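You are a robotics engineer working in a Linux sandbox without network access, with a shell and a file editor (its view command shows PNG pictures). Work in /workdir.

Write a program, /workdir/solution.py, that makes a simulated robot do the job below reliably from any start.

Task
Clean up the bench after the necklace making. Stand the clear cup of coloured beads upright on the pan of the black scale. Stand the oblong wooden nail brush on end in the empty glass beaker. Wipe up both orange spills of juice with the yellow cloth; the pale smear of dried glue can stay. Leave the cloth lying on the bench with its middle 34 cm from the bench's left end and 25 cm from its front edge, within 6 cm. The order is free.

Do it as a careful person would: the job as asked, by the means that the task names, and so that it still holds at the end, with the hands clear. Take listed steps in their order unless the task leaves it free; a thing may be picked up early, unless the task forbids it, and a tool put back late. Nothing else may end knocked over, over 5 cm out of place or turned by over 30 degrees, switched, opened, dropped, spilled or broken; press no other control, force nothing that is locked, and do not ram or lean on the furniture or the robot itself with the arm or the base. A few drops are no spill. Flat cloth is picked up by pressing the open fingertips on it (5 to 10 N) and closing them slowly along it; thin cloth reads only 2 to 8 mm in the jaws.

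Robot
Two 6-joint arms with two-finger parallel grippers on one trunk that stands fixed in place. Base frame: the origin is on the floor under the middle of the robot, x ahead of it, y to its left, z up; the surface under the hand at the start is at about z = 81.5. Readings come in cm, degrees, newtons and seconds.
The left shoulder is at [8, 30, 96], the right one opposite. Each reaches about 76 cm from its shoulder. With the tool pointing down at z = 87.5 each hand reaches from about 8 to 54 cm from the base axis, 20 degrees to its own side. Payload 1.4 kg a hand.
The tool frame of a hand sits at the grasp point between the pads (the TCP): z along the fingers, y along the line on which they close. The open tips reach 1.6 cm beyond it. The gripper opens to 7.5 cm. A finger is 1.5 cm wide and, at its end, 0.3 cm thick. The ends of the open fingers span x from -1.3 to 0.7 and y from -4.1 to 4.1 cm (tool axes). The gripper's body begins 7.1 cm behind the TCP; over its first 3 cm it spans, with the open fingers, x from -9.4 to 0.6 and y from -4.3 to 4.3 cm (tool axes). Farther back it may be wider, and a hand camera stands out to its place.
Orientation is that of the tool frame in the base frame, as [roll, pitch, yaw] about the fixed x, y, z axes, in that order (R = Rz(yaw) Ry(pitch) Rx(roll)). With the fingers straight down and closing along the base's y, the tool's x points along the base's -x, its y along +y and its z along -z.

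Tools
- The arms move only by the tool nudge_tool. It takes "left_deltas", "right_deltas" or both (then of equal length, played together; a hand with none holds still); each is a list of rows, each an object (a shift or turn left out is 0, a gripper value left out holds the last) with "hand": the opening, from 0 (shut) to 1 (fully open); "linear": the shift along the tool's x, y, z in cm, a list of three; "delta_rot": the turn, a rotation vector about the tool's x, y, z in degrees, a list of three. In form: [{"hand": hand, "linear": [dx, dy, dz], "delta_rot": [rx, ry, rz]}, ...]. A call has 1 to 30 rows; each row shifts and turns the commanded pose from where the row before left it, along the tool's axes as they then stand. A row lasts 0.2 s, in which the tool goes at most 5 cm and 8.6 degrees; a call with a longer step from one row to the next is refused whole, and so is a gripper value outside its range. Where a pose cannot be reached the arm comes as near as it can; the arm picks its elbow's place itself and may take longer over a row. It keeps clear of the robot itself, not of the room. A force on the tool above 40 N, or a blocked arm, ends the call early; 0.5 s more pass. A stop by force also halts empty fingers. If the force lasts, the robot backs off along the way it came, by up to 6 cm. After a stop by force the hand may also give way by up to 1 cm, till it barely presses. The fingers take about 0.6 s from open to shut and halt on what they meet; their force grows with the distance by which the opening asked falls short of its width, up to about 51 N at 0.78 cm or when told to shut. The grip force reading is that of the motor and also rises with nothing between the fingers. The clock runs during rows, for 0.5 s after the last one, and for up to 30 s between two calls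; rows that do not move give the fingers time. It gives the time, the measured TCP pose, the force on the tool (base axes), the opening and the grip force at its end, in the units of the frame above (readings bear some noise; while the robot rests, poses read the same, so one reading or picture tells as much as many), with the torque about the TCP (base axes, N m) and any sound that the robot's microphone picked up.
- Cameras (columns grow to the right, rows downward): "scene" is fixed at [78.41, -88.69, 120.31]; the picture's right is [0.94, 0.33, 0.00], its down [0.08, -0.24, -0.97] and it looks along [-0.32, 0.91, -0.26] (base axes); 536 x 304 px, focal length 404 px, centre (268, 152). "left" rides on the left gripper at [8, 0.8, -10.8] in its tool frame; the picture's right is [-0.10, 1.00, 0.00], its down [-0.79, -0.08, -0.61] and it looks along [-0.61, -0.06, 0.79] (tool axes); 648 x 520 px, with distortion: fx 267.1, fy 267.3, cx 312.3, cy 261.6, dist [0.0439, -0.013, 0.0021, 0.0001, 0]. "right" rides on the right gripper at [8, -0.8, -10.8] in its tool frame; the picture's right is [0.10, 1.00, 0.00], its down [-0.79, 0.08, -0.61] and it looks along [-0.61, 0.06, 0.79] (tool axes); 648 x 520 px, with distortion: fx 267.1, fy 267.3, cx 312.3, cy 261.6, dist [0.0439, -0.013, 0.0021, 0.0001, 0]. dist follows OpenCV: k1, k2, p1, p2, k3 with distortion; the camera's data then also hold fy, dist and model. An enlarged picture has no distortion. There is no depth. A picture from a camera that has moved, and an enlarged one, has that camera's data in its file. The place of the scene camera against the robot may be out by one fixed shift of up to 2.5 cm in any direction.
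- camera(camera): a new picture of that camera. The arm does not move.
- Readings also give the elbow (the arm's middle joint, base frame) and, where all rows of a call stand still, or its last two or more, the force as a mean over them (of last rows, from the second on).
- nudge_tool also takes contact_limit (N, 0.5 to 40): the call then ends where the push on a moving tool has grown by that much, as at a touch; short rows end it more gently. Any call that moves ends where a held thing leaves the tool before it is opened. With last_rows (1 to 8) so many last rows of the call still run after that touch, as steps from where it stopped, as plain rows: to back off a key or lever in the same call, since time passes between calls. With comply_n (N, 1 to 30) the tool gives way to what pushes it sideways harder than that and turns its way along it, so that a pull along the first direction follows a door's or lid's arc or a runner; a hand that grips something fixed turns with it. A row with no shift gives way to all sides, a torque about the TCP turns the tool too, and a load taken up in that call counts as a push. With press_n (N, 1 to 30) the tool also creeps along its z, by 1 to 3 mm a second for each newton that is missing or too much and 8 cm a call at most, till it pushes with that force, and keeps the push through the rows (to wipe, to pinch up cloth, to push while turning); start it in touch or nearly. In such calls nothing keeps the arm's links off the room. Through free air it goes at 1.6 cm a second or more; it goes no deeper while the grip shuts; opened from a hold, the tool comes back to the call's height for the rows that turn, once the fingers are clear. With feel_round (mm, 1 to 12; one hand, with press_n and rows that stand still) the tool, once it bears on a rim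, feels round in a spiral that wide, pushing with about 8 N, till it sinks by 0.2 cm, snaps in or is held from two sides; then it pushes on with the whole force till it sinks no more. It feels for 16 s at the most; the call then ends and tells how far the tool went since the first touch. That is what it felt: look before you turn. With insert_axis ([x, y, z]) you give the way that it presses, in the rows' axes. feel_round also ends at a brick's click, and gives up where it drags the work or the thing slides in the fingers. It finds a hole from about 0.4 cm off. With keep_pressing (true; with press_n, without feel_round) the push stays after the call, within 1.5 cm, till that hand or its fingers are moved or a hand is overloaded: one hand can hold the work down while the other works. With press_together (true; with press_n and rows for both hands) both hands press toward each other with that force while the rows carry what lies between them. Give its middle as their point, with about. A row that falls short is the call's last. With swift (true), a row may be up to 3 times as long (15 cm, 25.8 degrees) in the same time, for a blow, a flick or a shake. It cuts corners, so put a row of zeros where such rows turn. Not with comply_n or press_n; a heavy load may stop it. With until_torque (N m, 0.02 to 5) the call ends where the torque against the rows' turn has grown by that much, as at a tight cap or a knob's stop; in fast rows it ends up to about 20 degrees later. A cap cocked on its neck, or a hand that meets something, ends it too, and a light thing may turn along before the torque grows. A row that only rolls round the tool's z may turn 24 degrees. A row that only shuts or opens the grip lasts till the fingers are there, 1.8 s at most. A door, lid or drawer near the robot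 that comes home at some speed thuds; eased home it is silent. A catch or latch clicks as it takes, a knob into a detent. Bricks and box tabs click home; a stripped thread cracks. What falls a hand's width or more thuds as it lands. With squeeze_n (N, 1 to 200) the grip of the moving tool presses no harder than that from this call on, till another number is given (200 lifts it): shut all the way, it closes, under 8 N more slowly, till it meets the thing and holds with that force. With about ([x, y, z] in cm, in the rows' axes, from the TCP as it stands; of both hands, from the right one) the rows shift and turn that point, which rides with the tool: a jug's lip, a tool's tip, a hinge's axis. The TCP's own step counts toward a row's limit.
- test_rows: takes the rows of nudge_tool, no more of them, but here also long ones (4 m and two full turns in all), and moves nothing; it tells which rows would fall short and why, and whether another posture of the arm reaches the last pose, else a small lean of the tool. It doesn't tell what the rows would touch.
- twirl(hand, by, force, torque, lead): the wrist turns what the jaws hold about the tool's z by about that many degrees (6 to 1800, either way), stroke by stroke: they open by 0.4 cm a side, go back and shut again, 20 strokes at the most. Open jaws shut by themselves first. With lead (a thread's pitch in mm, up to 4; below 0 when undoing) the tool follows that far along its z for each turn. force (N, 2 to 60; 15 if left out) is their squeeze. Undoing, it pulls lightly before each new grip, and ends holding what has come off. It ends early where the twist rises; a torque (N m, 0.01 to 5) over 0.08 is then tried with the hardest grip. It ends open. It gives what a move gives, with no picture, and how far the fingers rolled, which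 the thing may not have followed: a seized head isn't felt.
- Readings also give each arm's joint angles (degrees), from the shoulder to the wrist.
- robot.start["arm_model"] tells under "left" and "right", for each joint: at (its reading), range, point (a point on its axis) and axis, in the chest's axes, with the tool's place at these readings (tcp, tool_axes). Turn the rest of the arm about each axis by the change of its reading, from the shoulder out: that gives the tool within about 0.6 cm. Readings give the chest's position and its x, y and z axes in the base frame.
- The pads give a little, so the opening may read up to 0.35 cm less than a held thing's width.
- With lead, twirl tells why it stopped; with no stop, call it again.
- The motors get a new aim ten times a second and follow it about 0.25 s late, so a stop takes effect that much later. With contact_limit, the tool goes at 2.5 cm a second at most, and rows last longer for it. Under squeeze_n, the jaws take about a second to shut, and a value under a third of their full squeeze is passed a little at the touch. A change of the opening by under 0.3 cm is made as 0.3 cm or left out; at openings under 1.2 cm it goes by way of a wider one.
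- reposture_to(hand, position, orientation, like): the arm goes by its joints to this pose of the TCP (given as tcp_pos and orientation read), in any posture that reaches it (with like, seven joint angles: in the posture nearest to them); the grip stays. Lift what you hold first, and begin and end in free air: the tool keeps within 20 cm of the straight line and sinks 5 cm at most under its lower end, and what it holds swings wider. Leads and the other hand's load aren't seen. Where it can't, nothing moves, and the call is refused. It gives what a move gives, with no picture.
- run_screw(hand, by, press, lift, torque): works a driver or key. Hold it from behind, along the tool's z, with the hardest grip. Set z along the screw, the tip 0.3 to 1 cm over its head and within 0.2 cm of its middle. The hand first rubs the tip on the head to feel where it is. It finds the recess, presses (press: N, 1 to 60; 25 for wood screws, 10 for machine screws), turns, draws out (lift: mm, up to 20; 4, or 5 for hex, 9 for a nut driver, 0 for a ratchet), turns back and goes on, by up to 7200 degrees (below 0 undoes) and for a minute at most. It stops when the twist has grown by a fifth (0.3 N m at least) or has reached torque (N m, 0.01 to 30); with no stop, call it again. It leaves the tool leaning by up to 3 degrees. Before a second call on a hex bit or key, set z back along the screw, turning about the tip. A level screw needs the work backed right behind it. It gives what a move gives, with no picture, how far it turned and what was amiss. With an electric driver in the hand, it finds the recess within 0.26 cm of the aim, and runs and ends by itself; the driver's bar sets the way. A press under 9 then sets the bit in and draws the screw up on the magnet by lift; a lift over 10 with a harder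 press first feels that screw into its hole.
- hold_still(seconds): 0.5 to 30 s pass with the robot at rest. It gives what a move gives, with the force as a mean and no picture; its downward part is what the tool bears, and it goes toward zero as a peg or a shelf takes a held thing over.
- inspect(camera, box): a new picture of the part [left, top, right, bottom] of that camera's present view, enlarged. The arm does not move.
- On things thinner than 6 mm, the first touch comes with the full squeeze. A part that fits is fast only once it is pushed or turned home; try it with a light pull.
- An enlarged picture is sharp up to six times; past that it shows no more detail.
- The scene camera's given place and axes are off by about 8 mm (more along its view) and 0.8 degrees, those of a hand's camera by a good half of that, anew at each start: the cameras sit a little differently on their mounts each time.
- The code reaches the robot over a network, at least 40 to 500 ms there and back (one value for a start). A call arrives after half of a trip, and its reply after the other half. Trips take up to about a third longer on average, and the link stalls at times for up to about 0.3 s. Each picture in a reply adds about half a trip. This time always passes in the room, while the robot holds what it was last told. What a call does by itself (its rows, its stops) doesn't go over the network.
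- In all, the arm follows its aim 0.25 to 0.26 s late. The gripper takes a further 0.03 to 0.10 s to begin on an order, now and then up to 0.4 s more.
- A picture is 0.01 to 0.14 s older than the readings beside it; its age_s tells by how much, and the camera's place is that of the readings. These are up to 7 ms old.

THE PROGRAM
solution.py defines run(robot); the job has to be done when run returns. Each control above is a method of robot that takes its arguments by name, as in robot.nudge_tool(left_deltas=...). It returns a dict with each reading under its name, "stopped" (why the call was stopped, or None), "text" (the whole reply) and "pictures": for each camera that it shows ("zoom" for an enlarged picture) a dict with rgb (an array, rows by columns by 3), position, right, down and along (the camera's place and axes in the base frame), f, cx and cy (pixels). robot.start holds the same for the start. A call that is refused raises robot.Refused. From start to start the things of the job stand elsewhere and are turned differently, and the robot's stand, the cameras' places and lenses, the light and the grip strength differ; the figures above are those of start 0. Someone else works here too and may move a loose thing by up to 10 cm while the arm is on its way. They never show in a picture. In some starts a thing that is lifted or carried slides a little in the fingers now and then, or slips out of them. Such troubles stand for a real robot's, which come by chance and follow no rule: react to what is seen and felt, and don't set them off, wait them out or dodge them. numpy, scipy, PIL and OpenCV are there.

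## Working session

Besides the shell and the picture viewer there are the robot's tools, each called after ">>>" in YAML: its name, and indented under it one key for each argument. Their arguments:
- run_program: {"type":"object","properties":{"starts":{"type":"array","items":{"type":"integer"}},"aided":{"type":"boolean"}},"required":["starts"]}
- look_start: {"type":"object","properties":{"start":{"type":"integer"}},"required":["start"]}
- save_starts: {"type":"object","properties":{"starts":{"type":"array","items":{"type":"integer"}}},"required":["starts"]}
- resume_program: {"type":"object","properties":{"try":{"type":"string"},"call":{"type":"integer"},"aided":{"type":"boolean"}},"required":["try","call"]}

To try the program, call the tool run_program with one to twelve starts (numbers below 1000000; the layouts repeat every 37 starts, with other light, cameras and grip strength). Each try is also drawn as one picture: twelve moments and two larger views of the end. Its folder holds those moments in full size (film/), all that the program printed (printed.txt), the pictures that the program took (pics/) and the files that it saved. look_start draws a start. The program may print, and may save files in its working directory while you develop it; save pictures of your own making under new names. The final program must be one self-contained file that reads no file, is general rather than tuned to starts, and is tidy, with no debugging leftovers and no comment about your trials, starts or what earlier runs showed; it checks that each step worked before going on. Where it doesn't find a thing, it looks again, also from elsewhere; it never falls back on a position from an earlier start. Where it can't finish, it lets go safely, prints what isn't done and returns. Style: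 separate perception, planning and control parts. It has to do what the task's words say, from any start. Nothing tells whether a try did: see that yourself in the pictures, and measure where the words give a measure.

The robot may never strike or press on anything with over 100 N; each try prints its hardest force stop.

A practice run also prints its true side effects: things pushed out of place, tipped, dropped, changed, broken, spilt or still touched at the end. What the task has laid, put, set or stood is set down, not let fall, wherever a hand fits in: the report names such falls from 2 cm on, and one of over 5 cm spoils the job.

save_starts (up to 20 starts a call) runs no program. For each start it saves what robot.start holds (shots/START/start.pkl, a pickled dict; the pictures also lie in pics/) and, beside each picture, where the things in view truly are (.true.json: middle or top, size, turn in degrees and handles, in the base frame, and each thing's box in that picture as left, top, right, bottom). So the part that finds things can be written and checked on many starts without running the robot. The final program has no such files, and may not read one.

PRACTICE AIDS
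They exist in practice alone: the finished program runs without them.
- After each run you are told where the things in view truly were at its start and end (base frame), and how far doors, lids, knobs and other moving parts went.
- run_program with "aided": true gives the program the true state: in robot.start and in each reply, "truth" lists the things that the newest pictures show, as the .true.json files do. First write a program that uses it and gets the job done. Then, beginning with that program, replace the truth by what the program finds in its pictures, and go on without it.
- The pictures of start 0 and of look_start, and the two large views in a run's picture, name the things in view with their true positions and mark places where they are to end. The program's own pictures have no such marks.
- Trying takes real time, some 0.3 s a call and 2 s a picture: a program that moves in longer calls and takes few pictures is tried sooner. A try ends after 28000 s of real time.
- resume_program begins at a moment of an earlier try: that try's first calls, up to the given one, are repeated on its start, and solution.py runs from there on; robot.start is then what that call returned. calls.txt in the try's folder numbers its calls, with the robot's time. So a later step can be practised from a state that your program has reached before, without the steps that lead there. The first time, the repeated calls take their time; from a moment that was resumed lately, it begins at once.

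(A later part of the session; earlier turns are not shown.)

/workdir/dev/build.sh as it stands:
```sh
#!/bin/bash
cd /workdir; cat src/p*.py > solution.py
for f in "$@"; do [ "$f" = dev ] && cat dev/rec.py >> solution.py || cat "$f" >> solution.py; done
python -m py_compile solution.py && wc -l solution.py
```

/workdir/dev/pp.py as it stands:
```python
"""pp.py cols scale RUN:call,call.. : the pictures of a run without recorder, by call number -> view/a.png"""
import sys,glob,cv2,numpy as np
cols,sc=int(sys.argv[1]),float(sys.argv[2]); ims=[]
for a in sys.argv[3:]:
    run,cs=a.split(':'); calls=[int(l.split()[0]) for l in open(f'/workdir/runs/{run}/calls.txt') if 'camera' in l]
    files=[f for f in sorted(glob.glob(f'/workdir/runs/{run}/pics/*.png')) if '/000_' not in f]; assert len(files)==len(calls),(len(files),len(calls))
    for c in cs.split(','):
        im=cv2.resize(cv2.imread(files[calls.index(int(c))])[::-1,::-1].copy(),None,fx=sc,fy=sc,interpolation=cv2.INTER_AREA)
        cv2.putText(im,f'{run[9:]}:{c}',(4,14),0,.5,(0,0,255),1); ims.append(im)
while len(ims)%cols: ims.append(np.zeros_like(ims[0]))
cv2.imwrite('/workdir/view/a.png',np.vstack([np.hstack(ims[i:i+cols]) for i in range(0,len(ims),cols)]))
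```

View /workdir/runs/045_start15/film.png

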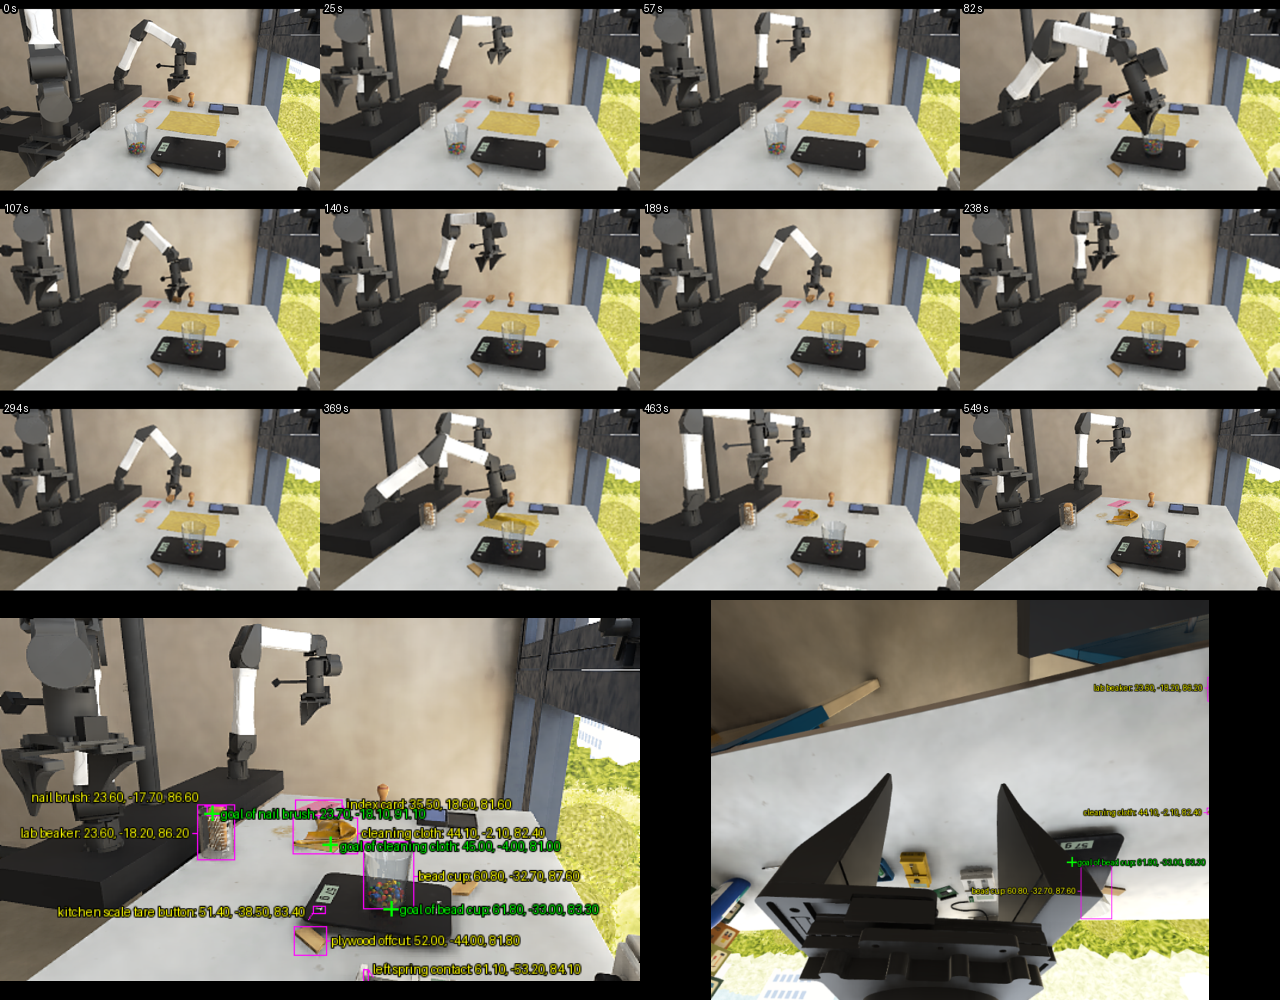

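```bash
cd /workdir && sed -n 115,130p runs/045_start15/calls.txt | tr '\n' ';'; python dev/pp.py 3 0.65 045_start15:61,108,110,114,117,165
```

```text
115 199.6 s nudge_tool;116 201.4 s nudge_tool;117 201.5 s camera;118 210.0 s nudge_tool;119 211.8 s nudge_tool;120 213.0 s nudge_tool;121 214.2 s nudge_tool;122 217.6 s nudge_tool;123 219.6 s nudge_tool;124 222.6 s nudge_tool;125 224.4 s nudge_tool;126 228.1 s nudge_tool;127 229.5 s nudge_tool;128 230.9 s nudge_tool;129 231.0 s camera;130 233.1 s nudge_tool;
```

View /workdir/view/a.png

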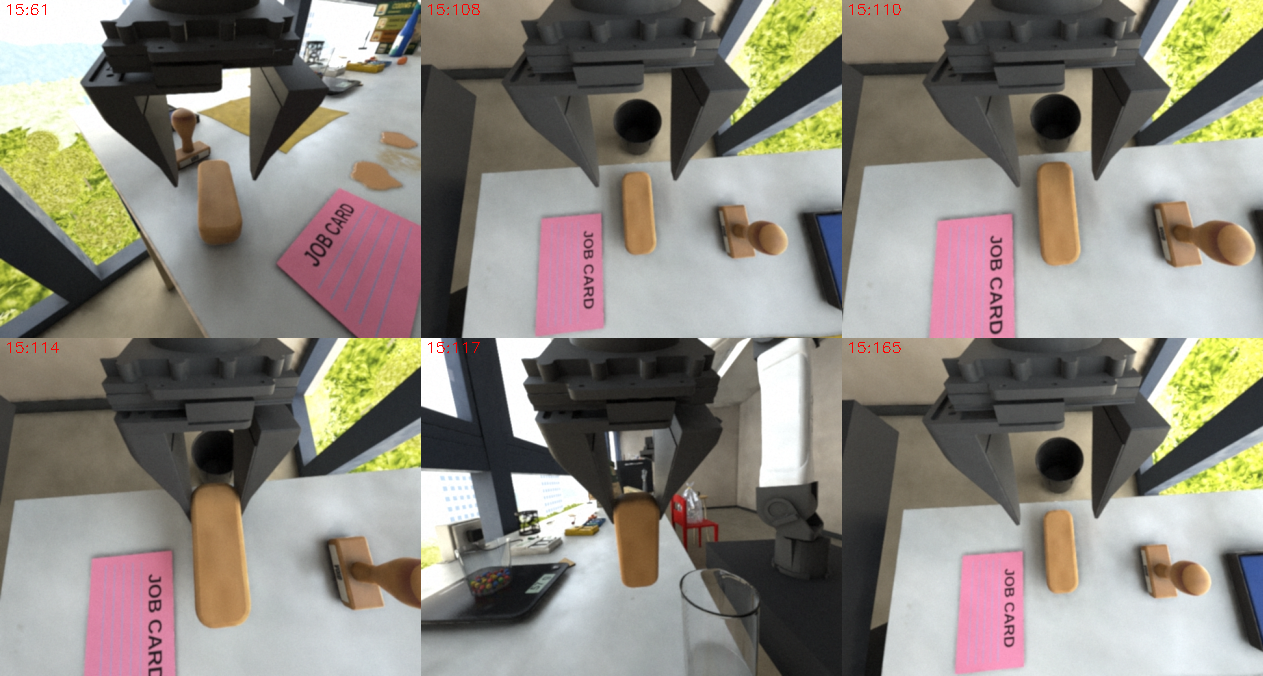

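```bash
cd /workdir && cat > solution.py <<'E'
def run(robot):
    s = robot.start
    print(s["stopped"], *[(k, s[k]) for k in s if k.startswith("left_") and "joint" not in k], sep="\n")
E
```

```text
(no output)
```

>>> resume_program:
  try: "045_start15"
  call: 122

```text
start 15: the program ran to its end; ended at 218 s after 0 calls; force stops 0; side effects: brush is still touched; picture: runs/046_start15/film.png
truly, at the start (base frame, cm): bead cup middle [42.8, -35.1, 85.8], turned -179.0 degrees; kitchen scale pan top [61.8, -33.0, 83.3], turned -90.0 degrees; nail brush middle [43.1, 23.2, 83.2], turned 144.0 degrees; lab beaker middle [23.6, -18.3, 86.2], turned 64.0 degrees; cleaning cloth middle [56.2, -4.2, 81.6], its own corners [[43.9, 8.4, 81.6], [43.5, -15.5, 81.7], [67.7, -16.2, 81.6], [68.1, 7.7, 81.6]], 100% lying open; long workbench top [56.0, -55.0, 81.5], turned -90.0 degrees; index card middle [32.0, 17.0, 81.6], turned -90.0 degrees; rubber stamp middle [53.0, 20.0, 85.4], turned -90.0 degrees; plywood offcut middle [52.0, -44.0, 81.8], turned -40.0 degrees; kitchen scale tare button middle [51.4, -38.5, 83.4], slid to -0.0 (shut 0.0, open 0.2); ink pad middle [70.0, 16.0, 82.3], turned -90.0 degrees; left spring contact middle [61.1, -53.2, 84.1], slid to -0.0 (shut 0.0, open 0.4); battery tray middle [56.0, -84.0, 82.4], turned -90.0 degrees; rechargeable battery middle [56.0, -84.2, 82.6], turned 0.0 degrees; battery charger middle [66.0, -55.0, 82.9], turned -90.0 degrees; kitchen scale middle [60.0, -33.0, 82.4], turned -90.0 degrees
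truly, at the end (base frame, cm): bead cup middle [60.8, -32.7, 87.6], turned 174.0 degrees; kitchen scale pan top [61.8, -33.0, 83.3], turned -90.0 degrees; nail brush middle [40.8, 23.3, 83.8], turned 90.0 degrees; lab beaker middle [23.6, -18.3, 86.2], turned 64.0 degrees; cleaning cloth middle [56.2, -4.2, 81.6], its own corners [[43.9, 8.4, 81.6], [43.5, -15.5, 81.7], [67.7, -16.2, 81.6], [68.1, 7.7, 81.6]], 100% lying open; long workbench top [56.0, -55.0, 81.5], turned -90.0 degrees; index card middle [32.0, 17.0, 81.6], turned -90.0 degrees; rubber stamp middle [53.0, 20.0, 85.4], turned -90.0 degrees; ink pad middle [70.0, 16.0, 82.3], turned -90.0 degrees; plywood offcut middle [52.0, -44.0, 81.8], turned -40.0 degrees; kitchen scale tare button middle [51.4, -38.5, 83.4], slid to -0.0 (shut 0.0, open 0.2); tester spring contact middle [52.1, -69.3, 84.1], slid to -0.0 (shut 0.0, open 0.4); tools drawer middle [36.2, -2.0, 55.4], slid to 0.0 (shut 0.0, open 35.0); left spring contact middle [61.1, -53.2, 84.1], slid to -0.0 (shut 0.0, open 0.4)
truly, parts that move: kitchen scale tare button slides from 0 (shut) to 2 (open) mm: -0 at the start, -0 to -0 on the way, -0 at the end; left spring contact slides from 0 (shut) to 4 (open) mm: -0 at the start, -0 to -0 on the way, -0 at the end; tester spring contact slides from 0 (shut) to 4 (open) mm: -0 at the start, -0 to -0 on the way, -0 at the end; tools drawer slides from 0 (shut) to 350 (open) mm: 0 at the start, 0 to 0 on the way, 0 at the end
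None
('left_tcp_pos', [40.97, 27.92, 84.72])
('left_orientation', [170.6, -63.0, -79.0])
('left_wrist_force', [-1.5, -2.1, 1.1])
('left_torque', [-0.01, -0.01, 0.02])
('left_gripper_width', 3.51)
('left_grasp_force', 55.2)
('left_elbow', [27.59, 39.19, 111.29])
```

>>> resume_program:
  try: "045_start15"
  call: 123

```text
start 15: the program ran to its end; ended at 220 s after 0 calls; force stops 0; side effects: none; picture: runs/047_start15/film.png
truly, at the start (base frame, cm): bead cup middle [42.8, -35.1, 85.8], turned -179.0 degrees; kitchen scale pan top [61.8, -33.0, 83.3], turned -90.0 degrees; nail brush middle [43.1, 23.2, 83.2], turned 144.0 degrees; lab beaker middle [23.6, -18.3, 86.2], turned 64.0 degrees; cleaning cloth middle [56.2, -4.2, 81.6], its own corners [[43.9, 8.4, 81.6], [43.5, -15.5, 81.7], [67.7, -16.2, 81.6], [68.1, 7.7, 81.6]], 100% lying open; long workbench top [56.0, -55.0, 81.5], turned -90.0 degrees; index card middle [32.0, 17.0, 81.6], turned -90.0 degrees; rubber stamp middle [53.0, 20.0, 85.4], turned -90.0 degrees; plywood offcut middle [52.0, -44.0, 81.8], turned -40.0 degrees; kitchen scale tare button middle [51.4, -38.5, 83.4], slid to -0.0 (shut 0.0, open 0.2); ink pad middle [70.0, 16.0, 82.3], turned -90.0 degrees; left spring contact middle [61.1, -53.2, 84.1], slid to -0.0 (shut 0.0, open 0.4); battery tray middle [56.0, -84.0, 82.4], turned -90.0 degrees; rechargeable battery middle [56.0, -84.2, 82.6], turned 0.0 degrees; battery charger middle [66.0, -55.0, 82.9], turned -90.0 degrees; kitchen scale middle [60.0, -33.0, 82.4], turned -90.0 degrees
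truly, at the end (base frame, cm): bead cup middle [60.8, -32.7, 87.6], turned 174.0 degrees; kitchen scale pan top [61.8, -33.0, 83.3], turned -90.0 degrees; nail brush middle [40.7, 23.4, 83.2], turned 91.0 degrees; lab beaker middle [23.6, -18.3, 86.2], turned 64.0 degrees; cleaning cloth middle [56.2, -4.2, 81.6], its own corners [[43.9, 8.4, 81.6], [43.5, -15.5, 81.7], [67.7, -16.2, 81.6], [68.1, 7.7, 81.6]], 100% lying open; long workbench top [56.0, -55.0, 81.5], turned -90.0 degrees; index card middle [32.0, 17.0, 81.6], turned -90.0 degrees; rubber stamp middle [53.0, 20.0, 85.4], turned -90.0 degrees; ink pad middle [70.0, 16.0, 82.3], turned -90.0 degrees; plywood offcut middle [52.0, -44.0, 81.8], turned -40.0 degrees; kitchen scale tare button middle [51.4, -38.5, 83.4], slid to -0.0 (shut 0.0, open 0.2); tester spring contact middle [52.1, -69.3, 84.1], slid to -0.0 (shut 0.0, open 0.4); tools drawer middle [36.2, -2.0, 55.4], slid to 0.0 (shut 0.0, open 35.0); left spring contact middle [61.1, -53.2, 84.1], slid to -0.0 (shut 0.0, open 0.4)
truly, parts that move: kitchen scale tare button slides from 0 (shut) to 2 (open) mm: -0 at the start, -0 to -0 on the way, -0 at the end; left spring contact slides from 0 (shut) to 4 (open) mm: -0 at the start, -0 to -0 on the way, -0 at the end; tools drawer slides from 0 (shut) to 350 (open) mm: 0 at the start, 0 to 0 on the way, 0 at the end; tester spring contact slides from 0 (shut) to 4 (open) mm: -0 at the start, -0 to -0 on the way, -0 at the end
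None
('left_tcp_pos', [41.06, 27.95, 84.59])
('left_orientation', [170.6, -62.8, -78.7])
('left_wrist_force', [0.3, -0.7, 0.5])
('left_mean force', [0.06, -0.4, 0.72])
('left_torque', [0.01, -0.01, -0.04])
('left_gripper_width', 5.5)
('left_grasp_force', 0.1)
('left_elbow', [27.6, 39.31, 111.3])
```

```bash
cd /workdir && dev/build.sh
```

```text
2200 solution.py
```

```bash
cd /workdir && cat > solution.py <<'E'
def run(robot):
    s = robot.start
    print(s["stopped"], *[(k, s[k]) for k in s if k.startswith("left_")], sep="\n")
E
```

```text
(no output)
```

>>> resume_program:
  try: "045_start15"
  call: 124

```text
start 15: the program ran to its end; ended at 223 s after 0 calls; force stops 0; side effects: none; picture: runs/048_start15/film.png
truly, at the start (base frame, cm): bead cup middle [42.8, -35.1, 85.8], turned -179.0 degrees; kitchen scale pan top [61.8, -33.0, 83.3], turned -90.0 degrees; nail brush middle [43.1, 23.2, 83.2], turned 144.0 degrees; lab beaker middle [23.6, -18.3, 86.2], turned 64.0 degrees; cleaning cloth middle [56.2, -4.2, 81.6], its own corners [[43.9, 8.4, 81.6], [43.5, -15.5, 81.7], [67.7, -16.2, 81.6], [68.1, 7.7, 81.6]], 100% lying open; long workbench top [56.0, -55.0, 81.5], turned -90.0 degrees; index card middle [32.0, 17.0, 81.6], turned -90.0 degrees; rubber stamp middle [53.0, 20.0, 85.4], turned -90.0 degrees; plywood offcut middle [52.0, -44.0, 81.8], turned -40.0 degrees; kitchen scale tare button middle [51.4, -38.5, 83.4], slid to -0.0 (shut 0.0, open 0.2); ink pad middle [70.0, 16.0, 82.3], turned -90.0 degrees; left spring contact middle [61.1, -53.2, 84.1], slid to -0.0 (shut 0.0, open 0.4); battery tray middle [56.0, -84.0, 82.4], turned -90.0 degrees; rechargeable battery middle [56.0, -84.2, 82.6],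 turned 0.0 degrees; battery charger middle [66.0, -55.0, 82.9], turned -90.0 degrees; kitchen scale middle [60.0, -33.0, 82.4], turned -90.0 degrees
truly, at the end (base frame, cm): bead cup middle [60.8, -32.7, 87.6], turned 174.0 degrees; kitchen scale pan top [61.8, -33.0, 83.3], turned -90.0 degrees; nail brush middle [40.7, 23.4, 83.2], turned 91.0 degrees; lab beaker middle [23.6, -18.3, 86.2], turned 64.0 degrees; cleaning cloth middle [56.2, -4.2, 81.6], its own corners [[43.9, 8.4, 81.6], [43.5, -15.5, 81.7], [67.7, -16.2, 81.6], [68.1, 7.7, 81.6]], 100% lying open; long workbench top [56.0, -55.0, 81.5], turned -90.0 degrees; rubber stamp middle [53.0, 20.0, 85.4], turned -90.0 degrees; index card middle [32.0, 17.0, 81.6], turned -90.0 degrees; ink pad middle [70.0, 16.0, 82.3], turned -90.0 degrees; plywood offcut middle [52.0, -44.0, 81.8], turned -40.0 degrees; kitchen scale tare button middle [51.4, -38.5, 83.4], slid to -0.0 (shut 0.0, open 0.2); tester spring contact middle [52.1, -69.3, 84.1], slid to -0.0 (shut 0.0, open 0.4); left spring contact middle [61.1, -53.2, 84.1], slid to -0.0 (shut 0.0, open 0.4)
truly, parts that move: kitchen scale tare button slides from 0 (shut) to 2 (open) mm: -0 at the start, -0 to -0 on the way, -0 at the end; left spring contact slides from 0 (shut) to 4 (open) mm: -0 at the start, -0 to -0 on the way, -0 at the end; tools drawer slides from 0 (shut) to 350 (open) mm: 0 at the start, 0 to 0 on the way, 0 at the end; tester spring contact slides from 0 (shut) to 4 (open) mm: -0 at the start, -0 to -0 on the way, -0 at the end
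None
('left_tcp_pos', [40.91, 27.9, 92.9])
('left_orientation', [167.5, -63.1, -75.9])
('left_wrist_force', [0.1, -1.1, -2.8])
('left_torque', [0.04, -0.09, 0.03])
('left_gripper_width', 5.5)
('left_grasp_force', 0.0)
('left_joint angles', [-23.2, 44.0, 0.0, 90.5, 84.1, 34.4, 52.3])
('left_elbow', [24.69, 37.99, 114.99])
```

```bash
cd /workdir && dev/build.sh; sed -n '/^def hand_spheres/,/^def comfort/p' src/p3_planning.py; sed -n '/^def plan_level_route/,/^def plan_look/p' src/p3_planning.py; ls runs/047_start15/film
```

```text
2200 solution.py
def hand_spheres(opening):
    """Spheres (x, y, z, radius) in the tool frame that stand for the fingers, body and camera."""
    spheres = [(8.7, 0, -11.8, 2.7), (4.5, 0, -12, 1.6), (1, 0, -12, 1.6), (-4.4, 0, -12.5, 3.2)]
    spheres += [(x, y, z, 0.3) for x in np.linspace(-9.2, 0.5, 5) for y in (-4.1, -2, 0, 2, 4.1)
                for z in (-6.5, -9.8)]
    for z in (1.6, 1.0, 0.4, -0.2, -0.8, -1.4, -2.0, -2.8, -3.7, -4.8, -6.5):
        back = np.interp(-z, (-1.6, 2, 3.7, 4.8), (-0.7, -3.9, -6.5, -9.6))
        thick = np.interp(-z, (-1.6, 1, 4.8), (0.3, 0.8, 2.3))
        spheres += [(x, side * (opening / 2 + out), z, 0) for x in np.linspace(0.55, back, 5)
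                    for side in (-1, 1) for out in (0, thick)]
    return np.array(spheres, float)


def clearance(model, q, opening, obstacles, load=None):
    """For each posture, the gap from the arm, with the points `load` in its hand, to each obstacle."""
    elbow, joint, wrist, tcp, axes = model.chain(q + model.offset)
    local = hand_spheres(opening)
    if load is not None:
        local = np.concatenate([local, np.insert(load, 3, 0, axis=1)])
    points = model.drift + np.concatenate(
        [tcp[:, None] + local[:, :3] @ axes.transpose(0, 2, 1),
         np.stack([wrist, joint, (2 * joint + elbow) / 3], axis=1)], axis=1)
    columns = [Prism(upright(model.base), 102, 6.0), Prism(upright(model.base * [1, -1, 1]), 126, 8.0)]
    gaps = np.stack([obstacle.distance(points) for obstacle in obstacles + columns], axis=1)
    return (gaps - np.append(local[:, 3], [4.0, 4.0, 3.5])).min(axis=2)


def comfort(model, poses, opening, obstacles, load=None, gap=1.0):
def plan_level_route(model, start, goal, opening, obstacles, load):
    """Legs between two tool poses that keep the load level: up, across, round obstacles, down."""
    ends = np.array([model.joints_for(start), model.joints_for(goal)])
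    aside = unit(np.cross(Z, goal.p - start.p + 1e-3 * X))
    halfway = start.R @ Rotation.from_rotvec(start.turn_to(goal) / 2, degrees=True).as_matrix()
    options = sorted(zip(*choices((1.5, 4, 7, 10), (0, -5, 5, -10, 10, -16, 16), (0.5, 0.2))),
                     key=lambda option: 2 * option[0] + abs(option[1]))
    for lift, detour, share in options:
        z = max(start.p[2], goal.p[2]) + lift
        middle = Pose(at_height(start.p + share * (goal.p - start.p) + detour * aside, z), halfway)
        stops = [start, Pose(at_height(start.p, z), start.R), *[middle] * bool(detour),
                 Pose(at_height(goal.p, z), goal.R), goal]
        legs = [straight_line(model, a, b) for a, b in zip(stops, stops[1:])]
        if is_clear(model, np.concatenate(legs), ends, opening, obstacles, load):
            return legs
    return None


def plan_look(eyes, points, obstacles):
00_214s.png
01_214s.png
02_214s.png
03_214s.png
04_214s.png
05_214s.png
06_220s.png
07_220s.png
08_220s.png
09_220s.png
10_220s.png
11_220s.png
```

View /workdir/runs/047_start15/film.png

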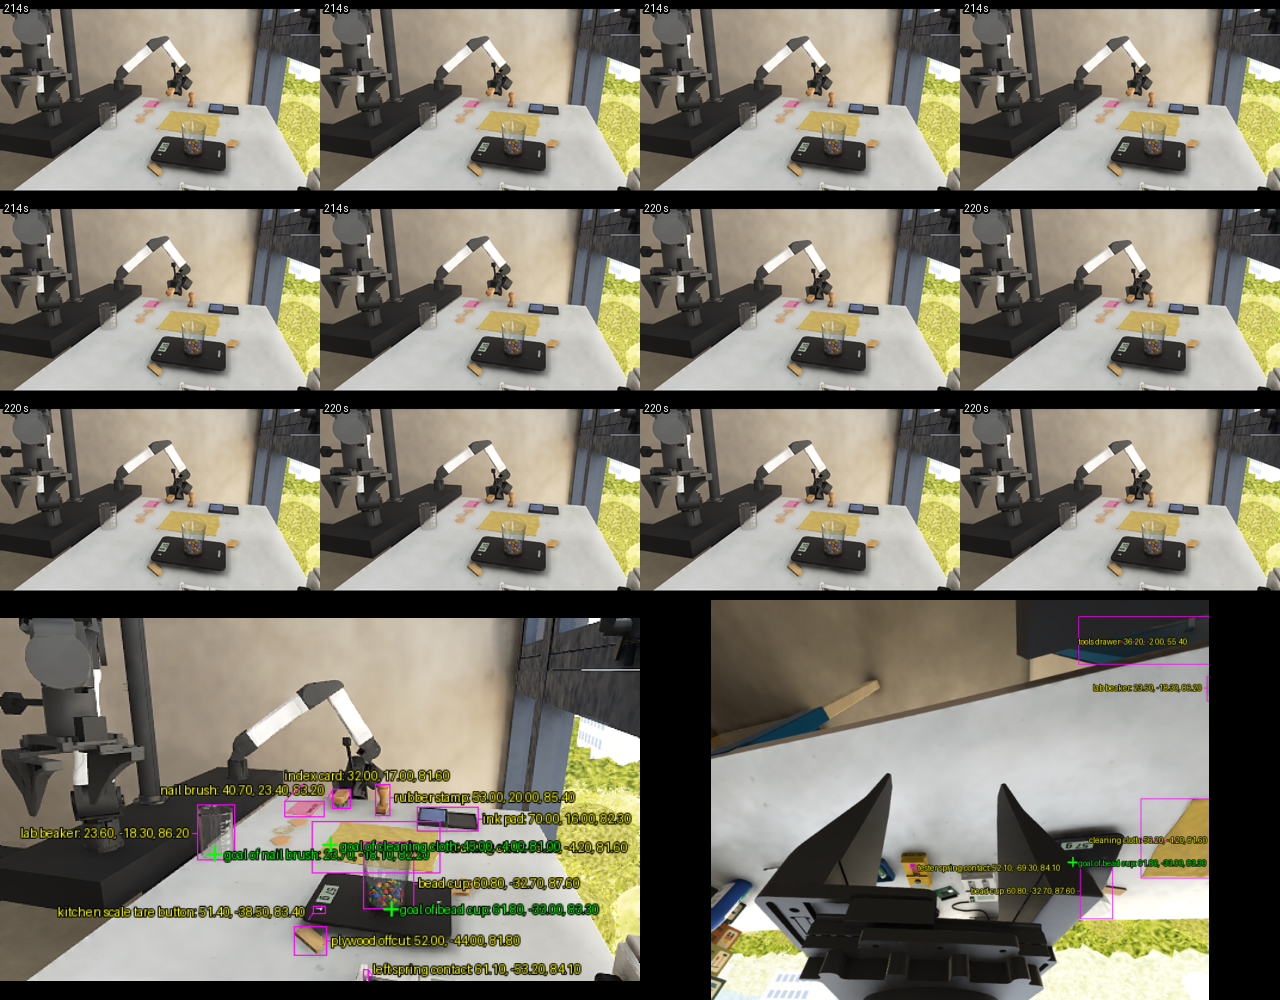

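```bash
cd /workdir && cat > solution.py <<'E'
def run(robot):
    s = robot.start
    print(s["stopped"], *[(k, s[k]) for k in s if k.startswith("left_")], s["text"][:500], sep="\n")
E
```

```text
(no output)
```

>>> resume_program:
  try: "045_start15"
  call: 125

```text
start 15: the program ran to its end; ended at 224 s after 0 calls; force stops 0; side effects: none; picture: runs/049_start15/film.png
truly, at the start (base frame, cm): bead cup middle [42.8, -35.1, 85.8], turned -179.0 degrees; kitchen scale pan top [61.8, -33.0, 83.3], turned -90.0 degrees; nail brush middle [43.1, 23.2, 83.2], turned 144.0 degrees; lab beaker middle [23.6, -18.3, 86.2], turned 64.0 degrees; cleaning cloth middle [56.2, -4.2, 81.6], its own corners [[43.9, 8.4, 81.6], [43.5, -15.5, 81.7], [67.7, -16.2, 81.6], [68.1, 7.7, 81.6]], 100% lying open; long workbench top [56.0, -55.0, 81.5], turned -90.0 degrees; index card middle [32.0, 17.0, 81.6], turned -90.0 degrees; rubber stamp middle [53.0, 20.0, 85.4], turned -90.0 degrees; plywood offcut middle [52.0, -44.0, 81.8], turned -40.0 degrees; kitchen scale tare button middle [51.4, -38.5, 83.4], slid to -0.0 (shut 0.0, open 0.2); ink pad middle [70.0, 16.0, 82.3], turned -90.0 degrees; left spring contact middle [61.1, -53.2, 84.1], slid to -0.0 (shut 0.0, open 0.4); battery tray middle [56.0, -84.0, 82.4], turned -90.0 degrees; rechargeable battery middle [56.0, -84.2, 82.6], turned 0.0 degrees; battery charger middle [66.0, -55.0, 82.9], turned -90.0 degrees; kitchen scale middle [60.0, -33.0, 82.4], turned -90.0 degrees
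truly, at the end (base frame, cm): bead cup middle [60.8, -32.7, 87.6], turned 174.0 degrees; kitchen scale pan top [61.8, -33.0, 83.3], turned -90.0 degrees; nail brush middle [40.7, 23.4, 83.2], turned 91.0 degrees; lab beaker middle [23.6, -18.3, 86.2], turned 64.0 degrees; cleaning cloth middle [56.2, -4.2, 81.6], its own corners [[43.9, 8.4, 81.6], [43.5, -15.5, 81.7], [67.7, -16.2, 81.6], [68.1, 7.7, 81.6]], 100% lying open; long workbench top [56.0, -55.0, 81.5], turned -90.0 degrees; rubber stamp middle [53.0, 20.0, 85.4], turned -90.0 degrees; index card middle [32.0, 17.0, 81.6], turned -90.0 degrees; ink pad middle [70.0, 16.0, 82.3], turned -90.0 degrees; plywood offcut middle [52.0, -44.0, 81.8], turned -40.0 degrees; kitchen scale tare button middle [51.4, -38.5, 83.4], slid to -0.0 (shut 0.0, open 0.2); tester spring contact middle [52.1, -69.3, 84.1], slid to -0.0 (shut 0.0, open 0.4); left spring contact middle [61.1, -53.2, 84.1], slid to -0.0 (shut 0.0, open 0.4)
truly, parts that move: kitchen scale tare button slides from 0 (shut) to 2 (open) mm: -0 at the start, -0 to -0 on the way, -0 at the end; left spring contact slides from 0 (shut) to 4 (open) mm: -0 at the start, -0 to -0 on the way, -0 at the end; tools drawer slides from 0 (shut) to 350 (open) mm: 0 at the start, 0 to 0 on the way, 0 at the end; tester spring contact slides from 0 (shut) to 4 (open) mm: -0 at the start, -0 to -0 on the way, -0 at the end
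None
('left_tcp_pos', [40.78, 27.84, 99.59])
('left_orientation', [-140.7, -60.6, -123.0])
('left_wrist_force', [-3.5, -4.2, -1.2])
('left_torque', [0.12, -0.02, -0.02])
('left_gripper_width', 5.5)
('left_grasp_force', 0.0)
('left_joint angles', [-24.0, 33.8, 0.0, 92.0, 84.3, 26.1, 37.5])
('left_elbow', [21.19, 36.79, 117.89])
time: 224.4
left_tcp_pos: [40.78, 27.84, 99.59]
left_orientation: [-140.7, -60.6, -123.0]
left_wrist_force: [-3.5, -4.2, -1.2]
left_torque: [0.12, -0.02, -0.02]
left_gripper_width: 5.5
left_grasp_force: 0.0
left_joint angles: [-24.0, 33.8, 0.0, 92.0, 84.3, 26.1, 37.5]
left_elbow: [21.19, 36.79, 117.89]
right_tcp_pos: [21.01, -51.48, 102.43]
right_orientation: [-179.1, 2.1, 159.2]
right_wrist_force: [1.7, -1.4, 1.1]
right_torque: [-0.02, 0.0, -0.02]
right_gripper_width: 7.5
right_grasp_force: 0.0
```

```bash
cd /workdir && dev/build.sh; sed -n '/^def joint_line/,/^def plan_level_route/p' src/p3_planning.py
```

```text
2200 solution.py
def joint_line(a, b, step=3.0):
    return np.linspace(a, b, int(np.abs(b - a).max() / step) + 2)


def straight_line(model, a, b):
    """The joints along a straight move of the tool."""
    return np.array([model.joints_for(pose) for pose in [a] + a.line_to(b, 1.0, 3.0)])


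def is_clear(model, path, ends, opening, obstacles, load):
    """Whether a path keeps its distance. Near its given ends it may be as close as they are."""
    if model.slack(path).min() < min(0.5, model.slack(ends).min() - 0.1):
        return False
    at_ends = clearance(model, ends, opening, obstacles, load)
    away = np.linalg.norm(model.true_pose(path).p[:, None] - model.true_pose(ends).p, axis=-1)
    needed = np.minimum((at_ends - 0.3 + 0.12 * away[..., None]).min(axis=1), 1.8)
    return bool((clearance(model, path, opening, obstacles, load) >= needed).all())


def plan_route(model, start, goal, opening, obstacles, load=None):
    """Legs of joint postures from start to goal, by way of higher postures where needed."""
    ends = np.array([start, goal])
    nodes = list(ends)
    for q in ends:
        nodes += [model.joints_for(model.true_pose(q).shifted(lift * Z)) for lift in (4, 8, 12)]
        nodes += [np.array([q[0], *high, 90, q[5] / 2]) for high in ((5, 85, 80), (15, 65, 72))]
    nodes = [q for i, q in enumerate(nodes) if i < 2 or model.slack(q) > 2]
    queue, done = [(0.0, [0])], set()
    while queue:
        cost, trail = heapq.heappop(queue)
        legs = [joint_line(nodes[a], nodes[b]) for a, b in zip(trail, trail[1:])]
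        if trail[-1] in done or legs and not is_clear(model, legs[-1], ends, opening, obstacles, load):
            continue
        if trail[-1] == 1:
            return legs
        done.add(trail[-1])
        for i in set(range(len(nodes))) - done:
            effort = np.linalg.norm((nodes[i] - nodes[trail[-1]]) * [1, 1, 1, 0.6, 0.4, 0.2])
            heapq.heappush(queue, (cost + effort + 10, trail + [i]))
    raise Trouble("no free route for the arm")


def plan_level_route(model, start, goal, opening, obstacles, load):
```

```bash
cd /workdir; sed -n 186,230p runs/045_start15/calls.txt | awk '{printf "%s:%s%s ", $1,$2,($4=="camera"?"C":"")}'; python dev/pp.py 3 0.65 045_start15:193,198,216,219,221,233
```

```text
186:323.4C 187:329.2 188:333.2 189:333.4C 190:337.7 191:339.3 192:343.9 193:344.1C 194:349.6 195:352.2 196:356.6 197:358.6 198:358.7C 199:360.9 200:363.6 201:368.8 202:370.2 203:371.6 204:373.2 205:374.7 206:376.1 207:377.3 208:383.9 209:390.5 210:397.1 211:403.0 212:404.4 213:407.0 214:408.5 215:410.6 216:410.6C 217:415.0 218:419.7 219:419.8C 220:422.4 221:422.5C 222:424.4 223:426.4 224:428.4 225:430.6 226:432.0 227:434.2 228:437.6 229:437.7C 230:439.9 
```

View /workdir/view/a.png

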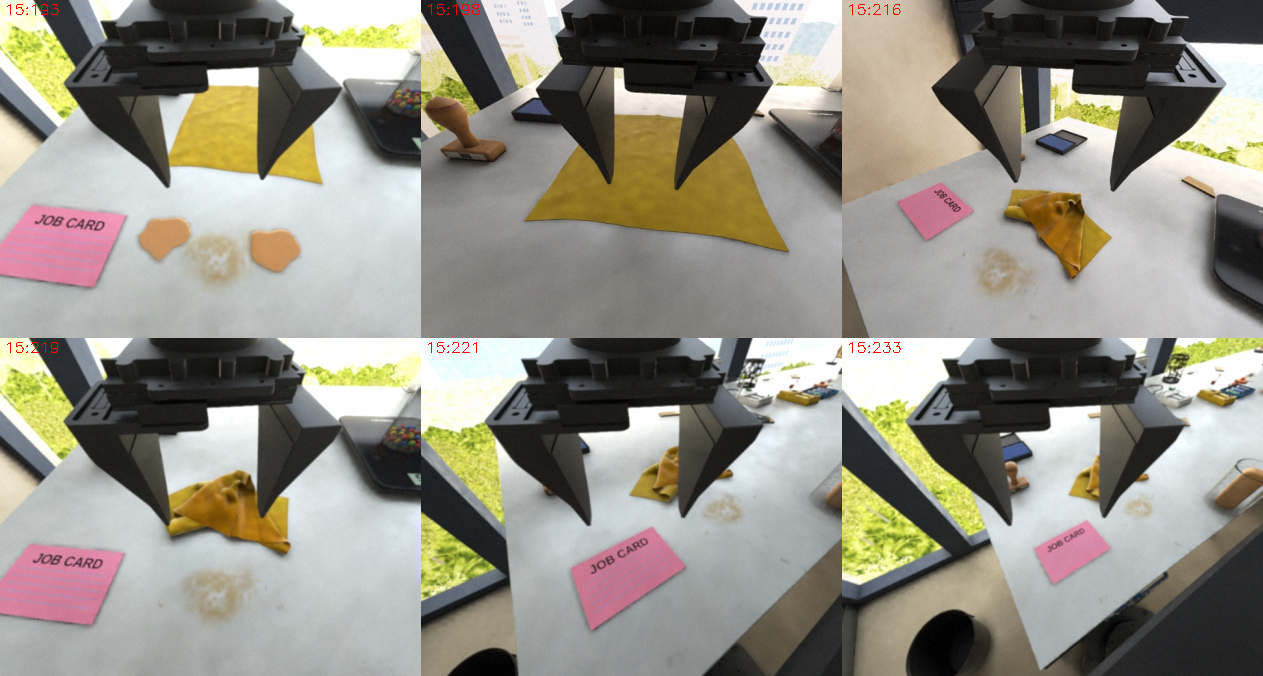

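```bash
cd /workdir && cat > solution.py <<'E'
def run(robot):
    print(robot.start["text"][:620])
    for k in range(2):
        r = robot.hold_still(seconds=0.5); print(r["left_tcp_pos"], r["left_wrist_force"])
    for k in range(1):
        r = robot.nudge_tool(left_deltas=[{"linear": [-0.3, 0, 0]}, {"linear": [-0.6, 0, 0]}, {"linear": [-0.6, 0, 0]}, {"linear": [-0.6, 0, 0]}]); print(r["stopped"], r["left_tcp_pos"], r["left_orientation"], r["left_wrist_force"], r["left_torque"])
        r = robot.nudge_tool(left_deltas=[{"linear": [-0.3, 0, 0]}, {"linear": [-0.6, 0, 0]}]); print(r["stopped"], r["left_tcp_pos"], r["left_orientation"], r["left_wrist_force"], r["left_torque"])
E
```

```text
(no output)
```

>>> resume_program:
  try: "045_start15"
  call: 225

```text
start 15: the program ran to its end; ended at 435 s after 4 calls; force stops 0; side effects: job card is still touched; picture: runs/050_start15/film.png
truly, at the start (base frame, cm): bead cup middle [42.8, -35.1, 85.8], turned -179.0 degrees; kitchen scale pan top [61.8, -33.0, 83.3], turned -90.0 degrees; nail brush middle [43.1, 23.2, 83.2], turned 144.0 degrees; lab beaker middle [23.6, -18.3, 86.2], turned 64.0 degrees; cleaning cloth middle [56.2, -4.2, 81.6], its own corners [[43.9, 8.4, 81.6], [43.5, -15.5, 81.7], [67.7, -16.2, 81.6], [68.1, 7.7, 81.6]], 100% lying open; long workbench top [56.0, -55.0, 81.5], turned -90.0 degrees; index card middle [32.0, 17.0, 81.6], turned -90.0 degrees; rubber stamp middle [53.0, 20.0, 85.4], turned -90.0 degrees; plywood offcut middle [52.0, -44.0, 81.8], turned -40.0 degrees; kitchen scale tare button middle [51.4, -38.5, 83.4], slid to -0.0 (shut 0.0, open 0.2); ink pad middle [70.0, 16.0, 82.3], turned -90.0 degrees; left spring contact middle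 [61.1, -53.2, 84.1], slid to -0.0 (shut 0.0, open 0.4); battery tray middle [56.0, -84.0, 82.4], turned -90.0 degrees; rechargeable battery middle [56.0, -84.2, 82.6], turned 0.0 degrees; battery charger middle [66.0, -55.0, 82.9], turned -90.0 degrees; kitchen scale middle [60.0, -33.0, 82.4], turned -90.0 degrees
truly, at the end (base frame, cm): bead cup middle [60.8, -32.7, 87.6], turned 174.0 degrees; kitchen scale pan top [61.8, -33.0, 83.3], turned -90.0 degrees; nail brush middle [23.6, -17.7, 86.6], turned -80.0 degrees; lab beaker middle [23.6, -18.2, 86.2], turned 64.0 degrees; cleaning cloth middle [44.1, -2.1, 82.4], its own corners [[39.1, -2.8, 82.3], [39.1, -6.8, 81.9], [47.2, -11.7, 81.6], [44.1, 10.1, 81.6]], 34% lying open; long workbench top [56.0, -55.0, 81.5], turned -90.0 degrees; index card middle [33.2, 17.2, 81.6], turned -90.0 degrees; rubber stamp middle [53.0, 20.0, 85.4], turned -90.0 degrees; tools drawer middle [36.2, -2.0, 55.4], slid to 0.0 (shut 0.0, open 35.0); ink pad middle [70.0, 16.0, 82.3], turned -90.0 degrees; plywood offcut middle [52.0, -44.0, 81.8], turned -40.0 degrees; kitchen scale tare button middle [51.4, -38.5, 83.4], slid to -0.0 (shut 0.0, open 0.2); tester spring contact middle [52.1, -69.3, 84.1], slid to -0.0 (shut 0.0, open 0.4); left spring contact middle [61.1, -53.2, 84.1], slid to -0.0 (shut 0.0, open 0.4); battery tester middle [57.0, -70.0, 82.9], turned -98.0 degrees
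truly, parts that move: kitchen scale tare button slides from 0 (shut) to 2 (open) mm: -0 at the start, -0 to -0 on the way, -0 at the end; left spring contact slides from 0 (shut) to 4 (open) mm: -0 at the start, -0 to -0 on the way, -0 at the end; tools drawer slides from 0 (shut) to 350 (open) mm: 0 at the start, 0 to 0 on the way, 0 at the end; charger switch turns from -12 (shut) to 12 (open) degrees: -12 at the start, -12 to -12 on the way, -12 at the end; test key slides from 0 (shut) to 2 (open) mm: -0 at the start, -0 to -0 on the way, -0 at the end; tester spring contact slides from 0 (shut) to 4 (open) mm: -0 at the start, -0 to -0 on the way, -0 at the end
time: 430.6
left_tcp_pos: [32.11, 16.54, 83.23]
left_orientation: [-179.6, 0.5, -174.0]
left_wrist_force: [0.2, -0.7, 5.1]
left_mean force: [0.23, -0.08, 4.55]
left_torque: [-0.07, 0.02, 0.01]
left_gripper_width: 7.5
left_grasp_force: 0.1
left_joint angles: [23.0, 21.0, 0.0, 114.7, 43.7, 89.9, 29.1]
left_elbow: [16.5, 25.51, 120.6]
right_tcp_pos: [21.59, -51.63, 102.11]
right_orientation: [-179.8, 2.0, 160.3]
right_wrist_force: [1.6, -0.8, 0.6]
right_mean force: [1.36, -0.91, 0.34]
right_torque: [-0.04, -0.06, -0.03]
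right_gripper_width: 7.48
right_grasp_force: 0.1
right_joint angles: [-50.0, 5.9, 0.0, 88.7, 83.6
[32.11, 16.54, 83.23] [1.2, 0.2, 5.0]
[32.11, 16.53, 83.23] [0.5, 0.4, 5.1]
None [33.08, 16.75, 83.24] [-179.7, -1.6, -173.8] [-5.2, 0.4, 2.0] [0.01, 0.07, 0.04]
None [33.85, 16.86, 83.24] [-179.7, -1.8, -173.8] [-4.8, 0.8, 3.6] [0.03, 0.07, 0.07]
```

```bash
cd /workdir && dev/build.sh
```

```text
2200 solution.py
```

```bash
cd /workdir && cat > solution.py <<'E'
def run(robot):
    t = robot.start["text"]
    print("\n".join(l for l in t.split("\n") if not l.startswith(("right_", "chest"))))
E
```

```text
(no output)
```

>>> resume_program:
  try: "045_start15"
  call: 226

```text
start 15: the program ran to its end; ended at 432 s after 0 calls; force stops 1, the hardest at 40 N; side effects: job card is still touched; picture: runs/051_start15/film.png
truly, at the start (base frame, cm): bead cup middle [42.8, -35.1, 85.8], turned -179.0 degrees; kitchen scale pan top [61.8, -33.0, 83.3], turned -90.0 degrees; nail brush middle [43.1, 23.2, 83.2], turned 144.0 degrees; lab beaker middle [23.6, -18.3, 86.2], turned 64.0 degrees; cleaning cloth middle [56.2, -4.2, 81.6], its own corners [[43.9, 8.4, 81.6], [43.5, -15.5, 81.7], [67.7, -16.2, 81.6], [68.1, 7.7, 81.6]], 100% lying open; long workbench top [56.0, -55.0, 81.5], turned -90.0 degrees; index card middle [32.0, 17.0, 81.6], turned -90.0 degrees; rubber stamp middle [53.0, 20.0, 85.4], turned -90.0 degrees; plywood offcut middle [52.0, -44.0, 81.8], turned -40.0 degrees; kitchen scale tare button middle [51.4, -38.5, 83.4], slid to -0.0 (shut 0.0, open 0.2); ink pad middle [70.0, 16.0, 82.3], turned -90.0 degrees; left spring contact middle [61.1, -53.2, 84.1], slid to -0.0 (shut 0.0, open 0.4); battery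 tray middle [56.0, -84.0, 82.4], turned -90.0 degrees; rechargeable battery middle [56.0, -84.2, 82.6], turned 0.0 degrees; battery charger middle [66.0, -55.0, 82.9], turned -90.0 degrees; kitchen scale middle [60.0, -33.0, 82.4], turned -90.0 degrees
truly, at the end (base frame, cm): bead cup middle [60.8, -32.7, 87.6], turned 174.0 degrees; kitchen scale pan top [61.8, -33.0, 83.3], turned -90.0 degrees; nail brush middle [23.6, -17.7, 86.6], turned -80.0 degrees; lab beaker middle [23.6, -18.2, 86.2], turned 64.0 degrees; cleaning cloth middle [44.1, -2.1, 82.4], its own corners [[39.1, -2.8, 82.3], [39.1, -6.8, 81.9], [47.2, -11.7, 81.6], [44.1, 10.1, 81.6]], 34% lying open; long workbench top [56.0, -55.0, 81.5], turned -90.0 degrees; index card middle [32.0, 17.0, 81.6], turned -90.0 degrees; rubber stamp middle [53.0, 20.0, 85.4], turned -90.0 degrees; tools drawer middle [36.2, -2.0, 55.4], slid to 0.0 (shut 0.0, open 35.0); ink pad middle [70.0, 16.0, 82.3], turned -90.0 degrees; plywood offcut middle [52.0, -44.0, 81.8], turned -40.0 degrees; kitchen scale tare button middle [51.4, -38.5, 83.4], slid to -0.0 (shut 0.0, open 0.2); tester spring contact middle [52.1, -69.3, 84.1], slid to -0.0 (shut 0.0, open 0.4); left spring contact middle [61.1, -53.2, 84.1], slid to -0.0 (shut 0.0, open 0.4); battery tester middle [57.0, -70.0, 82.9], turned -98.0 degrees
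truly, parts that move: kitchen scale tare button slides from 0 (shut) to 2 (open) mm: -0 at the start, -0 to -0 on the way, -0 at the end; left spring contact slides from 0 (shut) to 4 (open) mm: -0 at the start, -0 to -0 on the way, -0 at the end; tools drawer slides from 0 (shut) to 350 (open) mm: 0 at the start, 0 to 0 on the way, 0 at the end; tester spring contact slides from 0 (shut) to 4 (open) mm: -0 at the start, -0 to -0 on the way, -0 at the end
time: 432.0
left_tcp_pos: [32.44, 16.61, 83.29]
left_orientation: [-179.6, -0.6, -176.7]
left_wrist_force: [1.5, -2.1, -0.1]
left_torque: [0.02, -0.01, 0.01]
left_gripper_width: 7.5
left_grasp_force: 0.0
left_joint angles: [22.8, 22.5, 0.0, 112.6, 45.3, 89.4, 26.1]
left_elbow: [17.09, 25.29, 120.39]
left joints allow a turn about the tool's z of: [150.0, -90.0]
stops so far: 1, the hardest at 40 N
stopped in row 4 (left hand): the force on the tool passed its limit at 40 N (the readings are from after the stop); the commanded pose is now the measured one
```

```bash
cd /workdir && dev/build.sh; cat dev/rec.py | head -60; cat dev/tr.py
```

```text
2200 solution.py


# ---- development recorder
import pickle as _pk, sys as _sys, time as _tm, traceback as _tb
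_run = run
class _Rec:
    def __init__(s, robot):
        s._r = robot; s.start = robot.start; s.Refused = robot.Refused; s._f = open('rec.pkl', 'wb'); s._n = 0; s._put('start', {}, robot.start)
    def _put(s, name, kw, r):
        r = dict(r)
        r['pictures'] = {c: {**p, 'rgb': cv2.imencode('.png', p['rgb'])[1]} for c, p in r.get('pictures', {}).items()}
        _pk.dump((name, kw, r), s._f); s._f.flush()
        if 'time' in r: _Out.t = r['time']
        _Out.n = s._n; s._n += 1
    def __getattr__(s, name):
        def f(**kw):
            r = getattr(s._r, name)(**kw); s._put(name, kw, r); return r
        return f
class _Out:
    t = 0; n = 0
    def __init__(s): s.f = open('out.txt', 'w', buffering=1); s.new = True
    def write(s, x):
        if s.new: s.f.write(f'[{_Out.n} {_Out.t:.0f}s] ')
        s.f.write(x); s.new = x.endswith('\n')
    def flush(s): pass
def _after(owner, name, log):
    f = owner[name] if isinstance(owner, dict) else getattr(owner, name)
    def g(*a, **k):
        r = f(*a, **k)
        x = log(r, *a, **k)
        if x is not None: print(*x)
        return r
    owner.__setitem__(name, g) if isinstance(owner, dict) else setattr(owner, name, g)
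_G = globals()
_after(Job, 'seek', lambda r, s, n, v, g: (n, s.place_of(n) if r else 'not seen', len(v)))
_after(Job, 'perceive', lambda r, s, v: ('survey: in beaker', s.scene.brush_in_beaker, 'brush', s.scene.brush and (s.scene.brush.p, s.scene.brush.R[:, 0], s.scene.brush.R[:, 2]), 'stamp', s.scene.stamp and s.scene.stamp.p, 'card', None if s.scene.card is None else s.scene.card.mean(0)))
_after(Job, 'take', lambda r, s, n, *a: (n, 'grip', r.opening, r.reading('grasp_force')))
_after(Job, 'turn_brush', lambda r, s: ('turned', s.scene.brush.p))
_after(Job, 'lower_into_beaker', lambda r, s, arm, place: ('released', place.p))
_after(Job, 'inspect_cloth', lambda r, s: None if s.scene.juice is None else ('juice', round(len(s.scene.juice) * JUICE_CELL ** 2, 2), s.scene.juice.mean(0) if len(s.scene.juice) else '', 'cloth area', round(len(s.scene.cloth) * .09)))
_after(Arm, 'pinch', lambda r, s: ('pinched', s.opening, s.tool.p))
_after(_G, 'calibrate_colour', lambda r, m, v: (m.side, m.offset, m.camera_shift, m.grey))
_after(_G, 'find_held_brush', lambda r, v, e, w: ('held brush', v.opening, r and (r.p, e.turn_to(r))))
_after(_G, 'beaker_is_at', lambda r, v, b: ('rim share', match_outline(v, log_value(v), b + BEAKER_RIM, 0.75, glass_edge)[-1].mean(), r))
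_after(_G, 'plan_cup', lambda r, m, s: ('cup plan', r.side, round(r.score, 2), 'short', s.scale.local(r.place.times(r.held).p) - [PAN_OFFSET, 0, 0]))
_after(_G, 'plan_push', lambda r, m, s: ('push', r and (r[0], r[1].p, r[2].p), 'gap', s.beaker_gap()))
_after(_G, 'plan_drag', lambda r, m, s, w: ('drag', r[0], [(p.p.round(0), round(float(bearing(p.R[:, 1]) - 90)), round(np.degrees(np.arccos(-p.R[2, 2])))) for p in (r[1][0], r[1][len(r[1]) // 2], r[1][-1])]))
_attempt = Job.attempt
def _logged(self, step):
    def f():
        try: step()
        except (ValueError, IndexError): print(_tb.format_exc()[-700:]); raise
    self.tries[step] += 1
    r = _attempt(self, f)
    return r
Job.attempt = _logged
def run(robot):
    old = _sys.stdout; _sys.stdout = _Out(); t0 = _tm.time()
    np.set_printoptions(suppress=True, precision=2, linewidth=200)
    try: _run(_Rec(robot))
"""tr.py RUN a b : readings of the moving arm for calls a..b"""
import sys; sys.path.insert(0,'/workdir/dev')
from load import *
L=load(sys.argv[1],int(sys.argv[3])+1,False)
for i in range(int(sys.argv[2]),len(L)):
    n,k,r=L[i]
    if n!='nudge_tool': print(i,n); continue
    s='left' if 'left_deltas' in k else 'right'; rows=k[s+'_deltas']
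    from scipy.spatial.transform import Rotation as R
    A=R.from_euler('xyz',r[s+'_orientation'],degrees=True).as_matrix()
    d=A@np.sum([x.get('linear',[0,0,0]) for x in rows],axis=0)
    print(i,s[0],'%.0fs'%r['time'],len(rows),'cmd',d.round(1),'tcp',np.round(r[s+'_tcp_pos'],1),'tilt %.0f'%np.degrees(np.arccos(-A[2,2])),'F',r[s+'_wrist_force'],'w',r[s+'_gripper_width'],r[s+'_grasp_force'],{a:b for a,b in k.items() if 'deltas' not in a} or '',(r['stopped'] or '')[:60])
```

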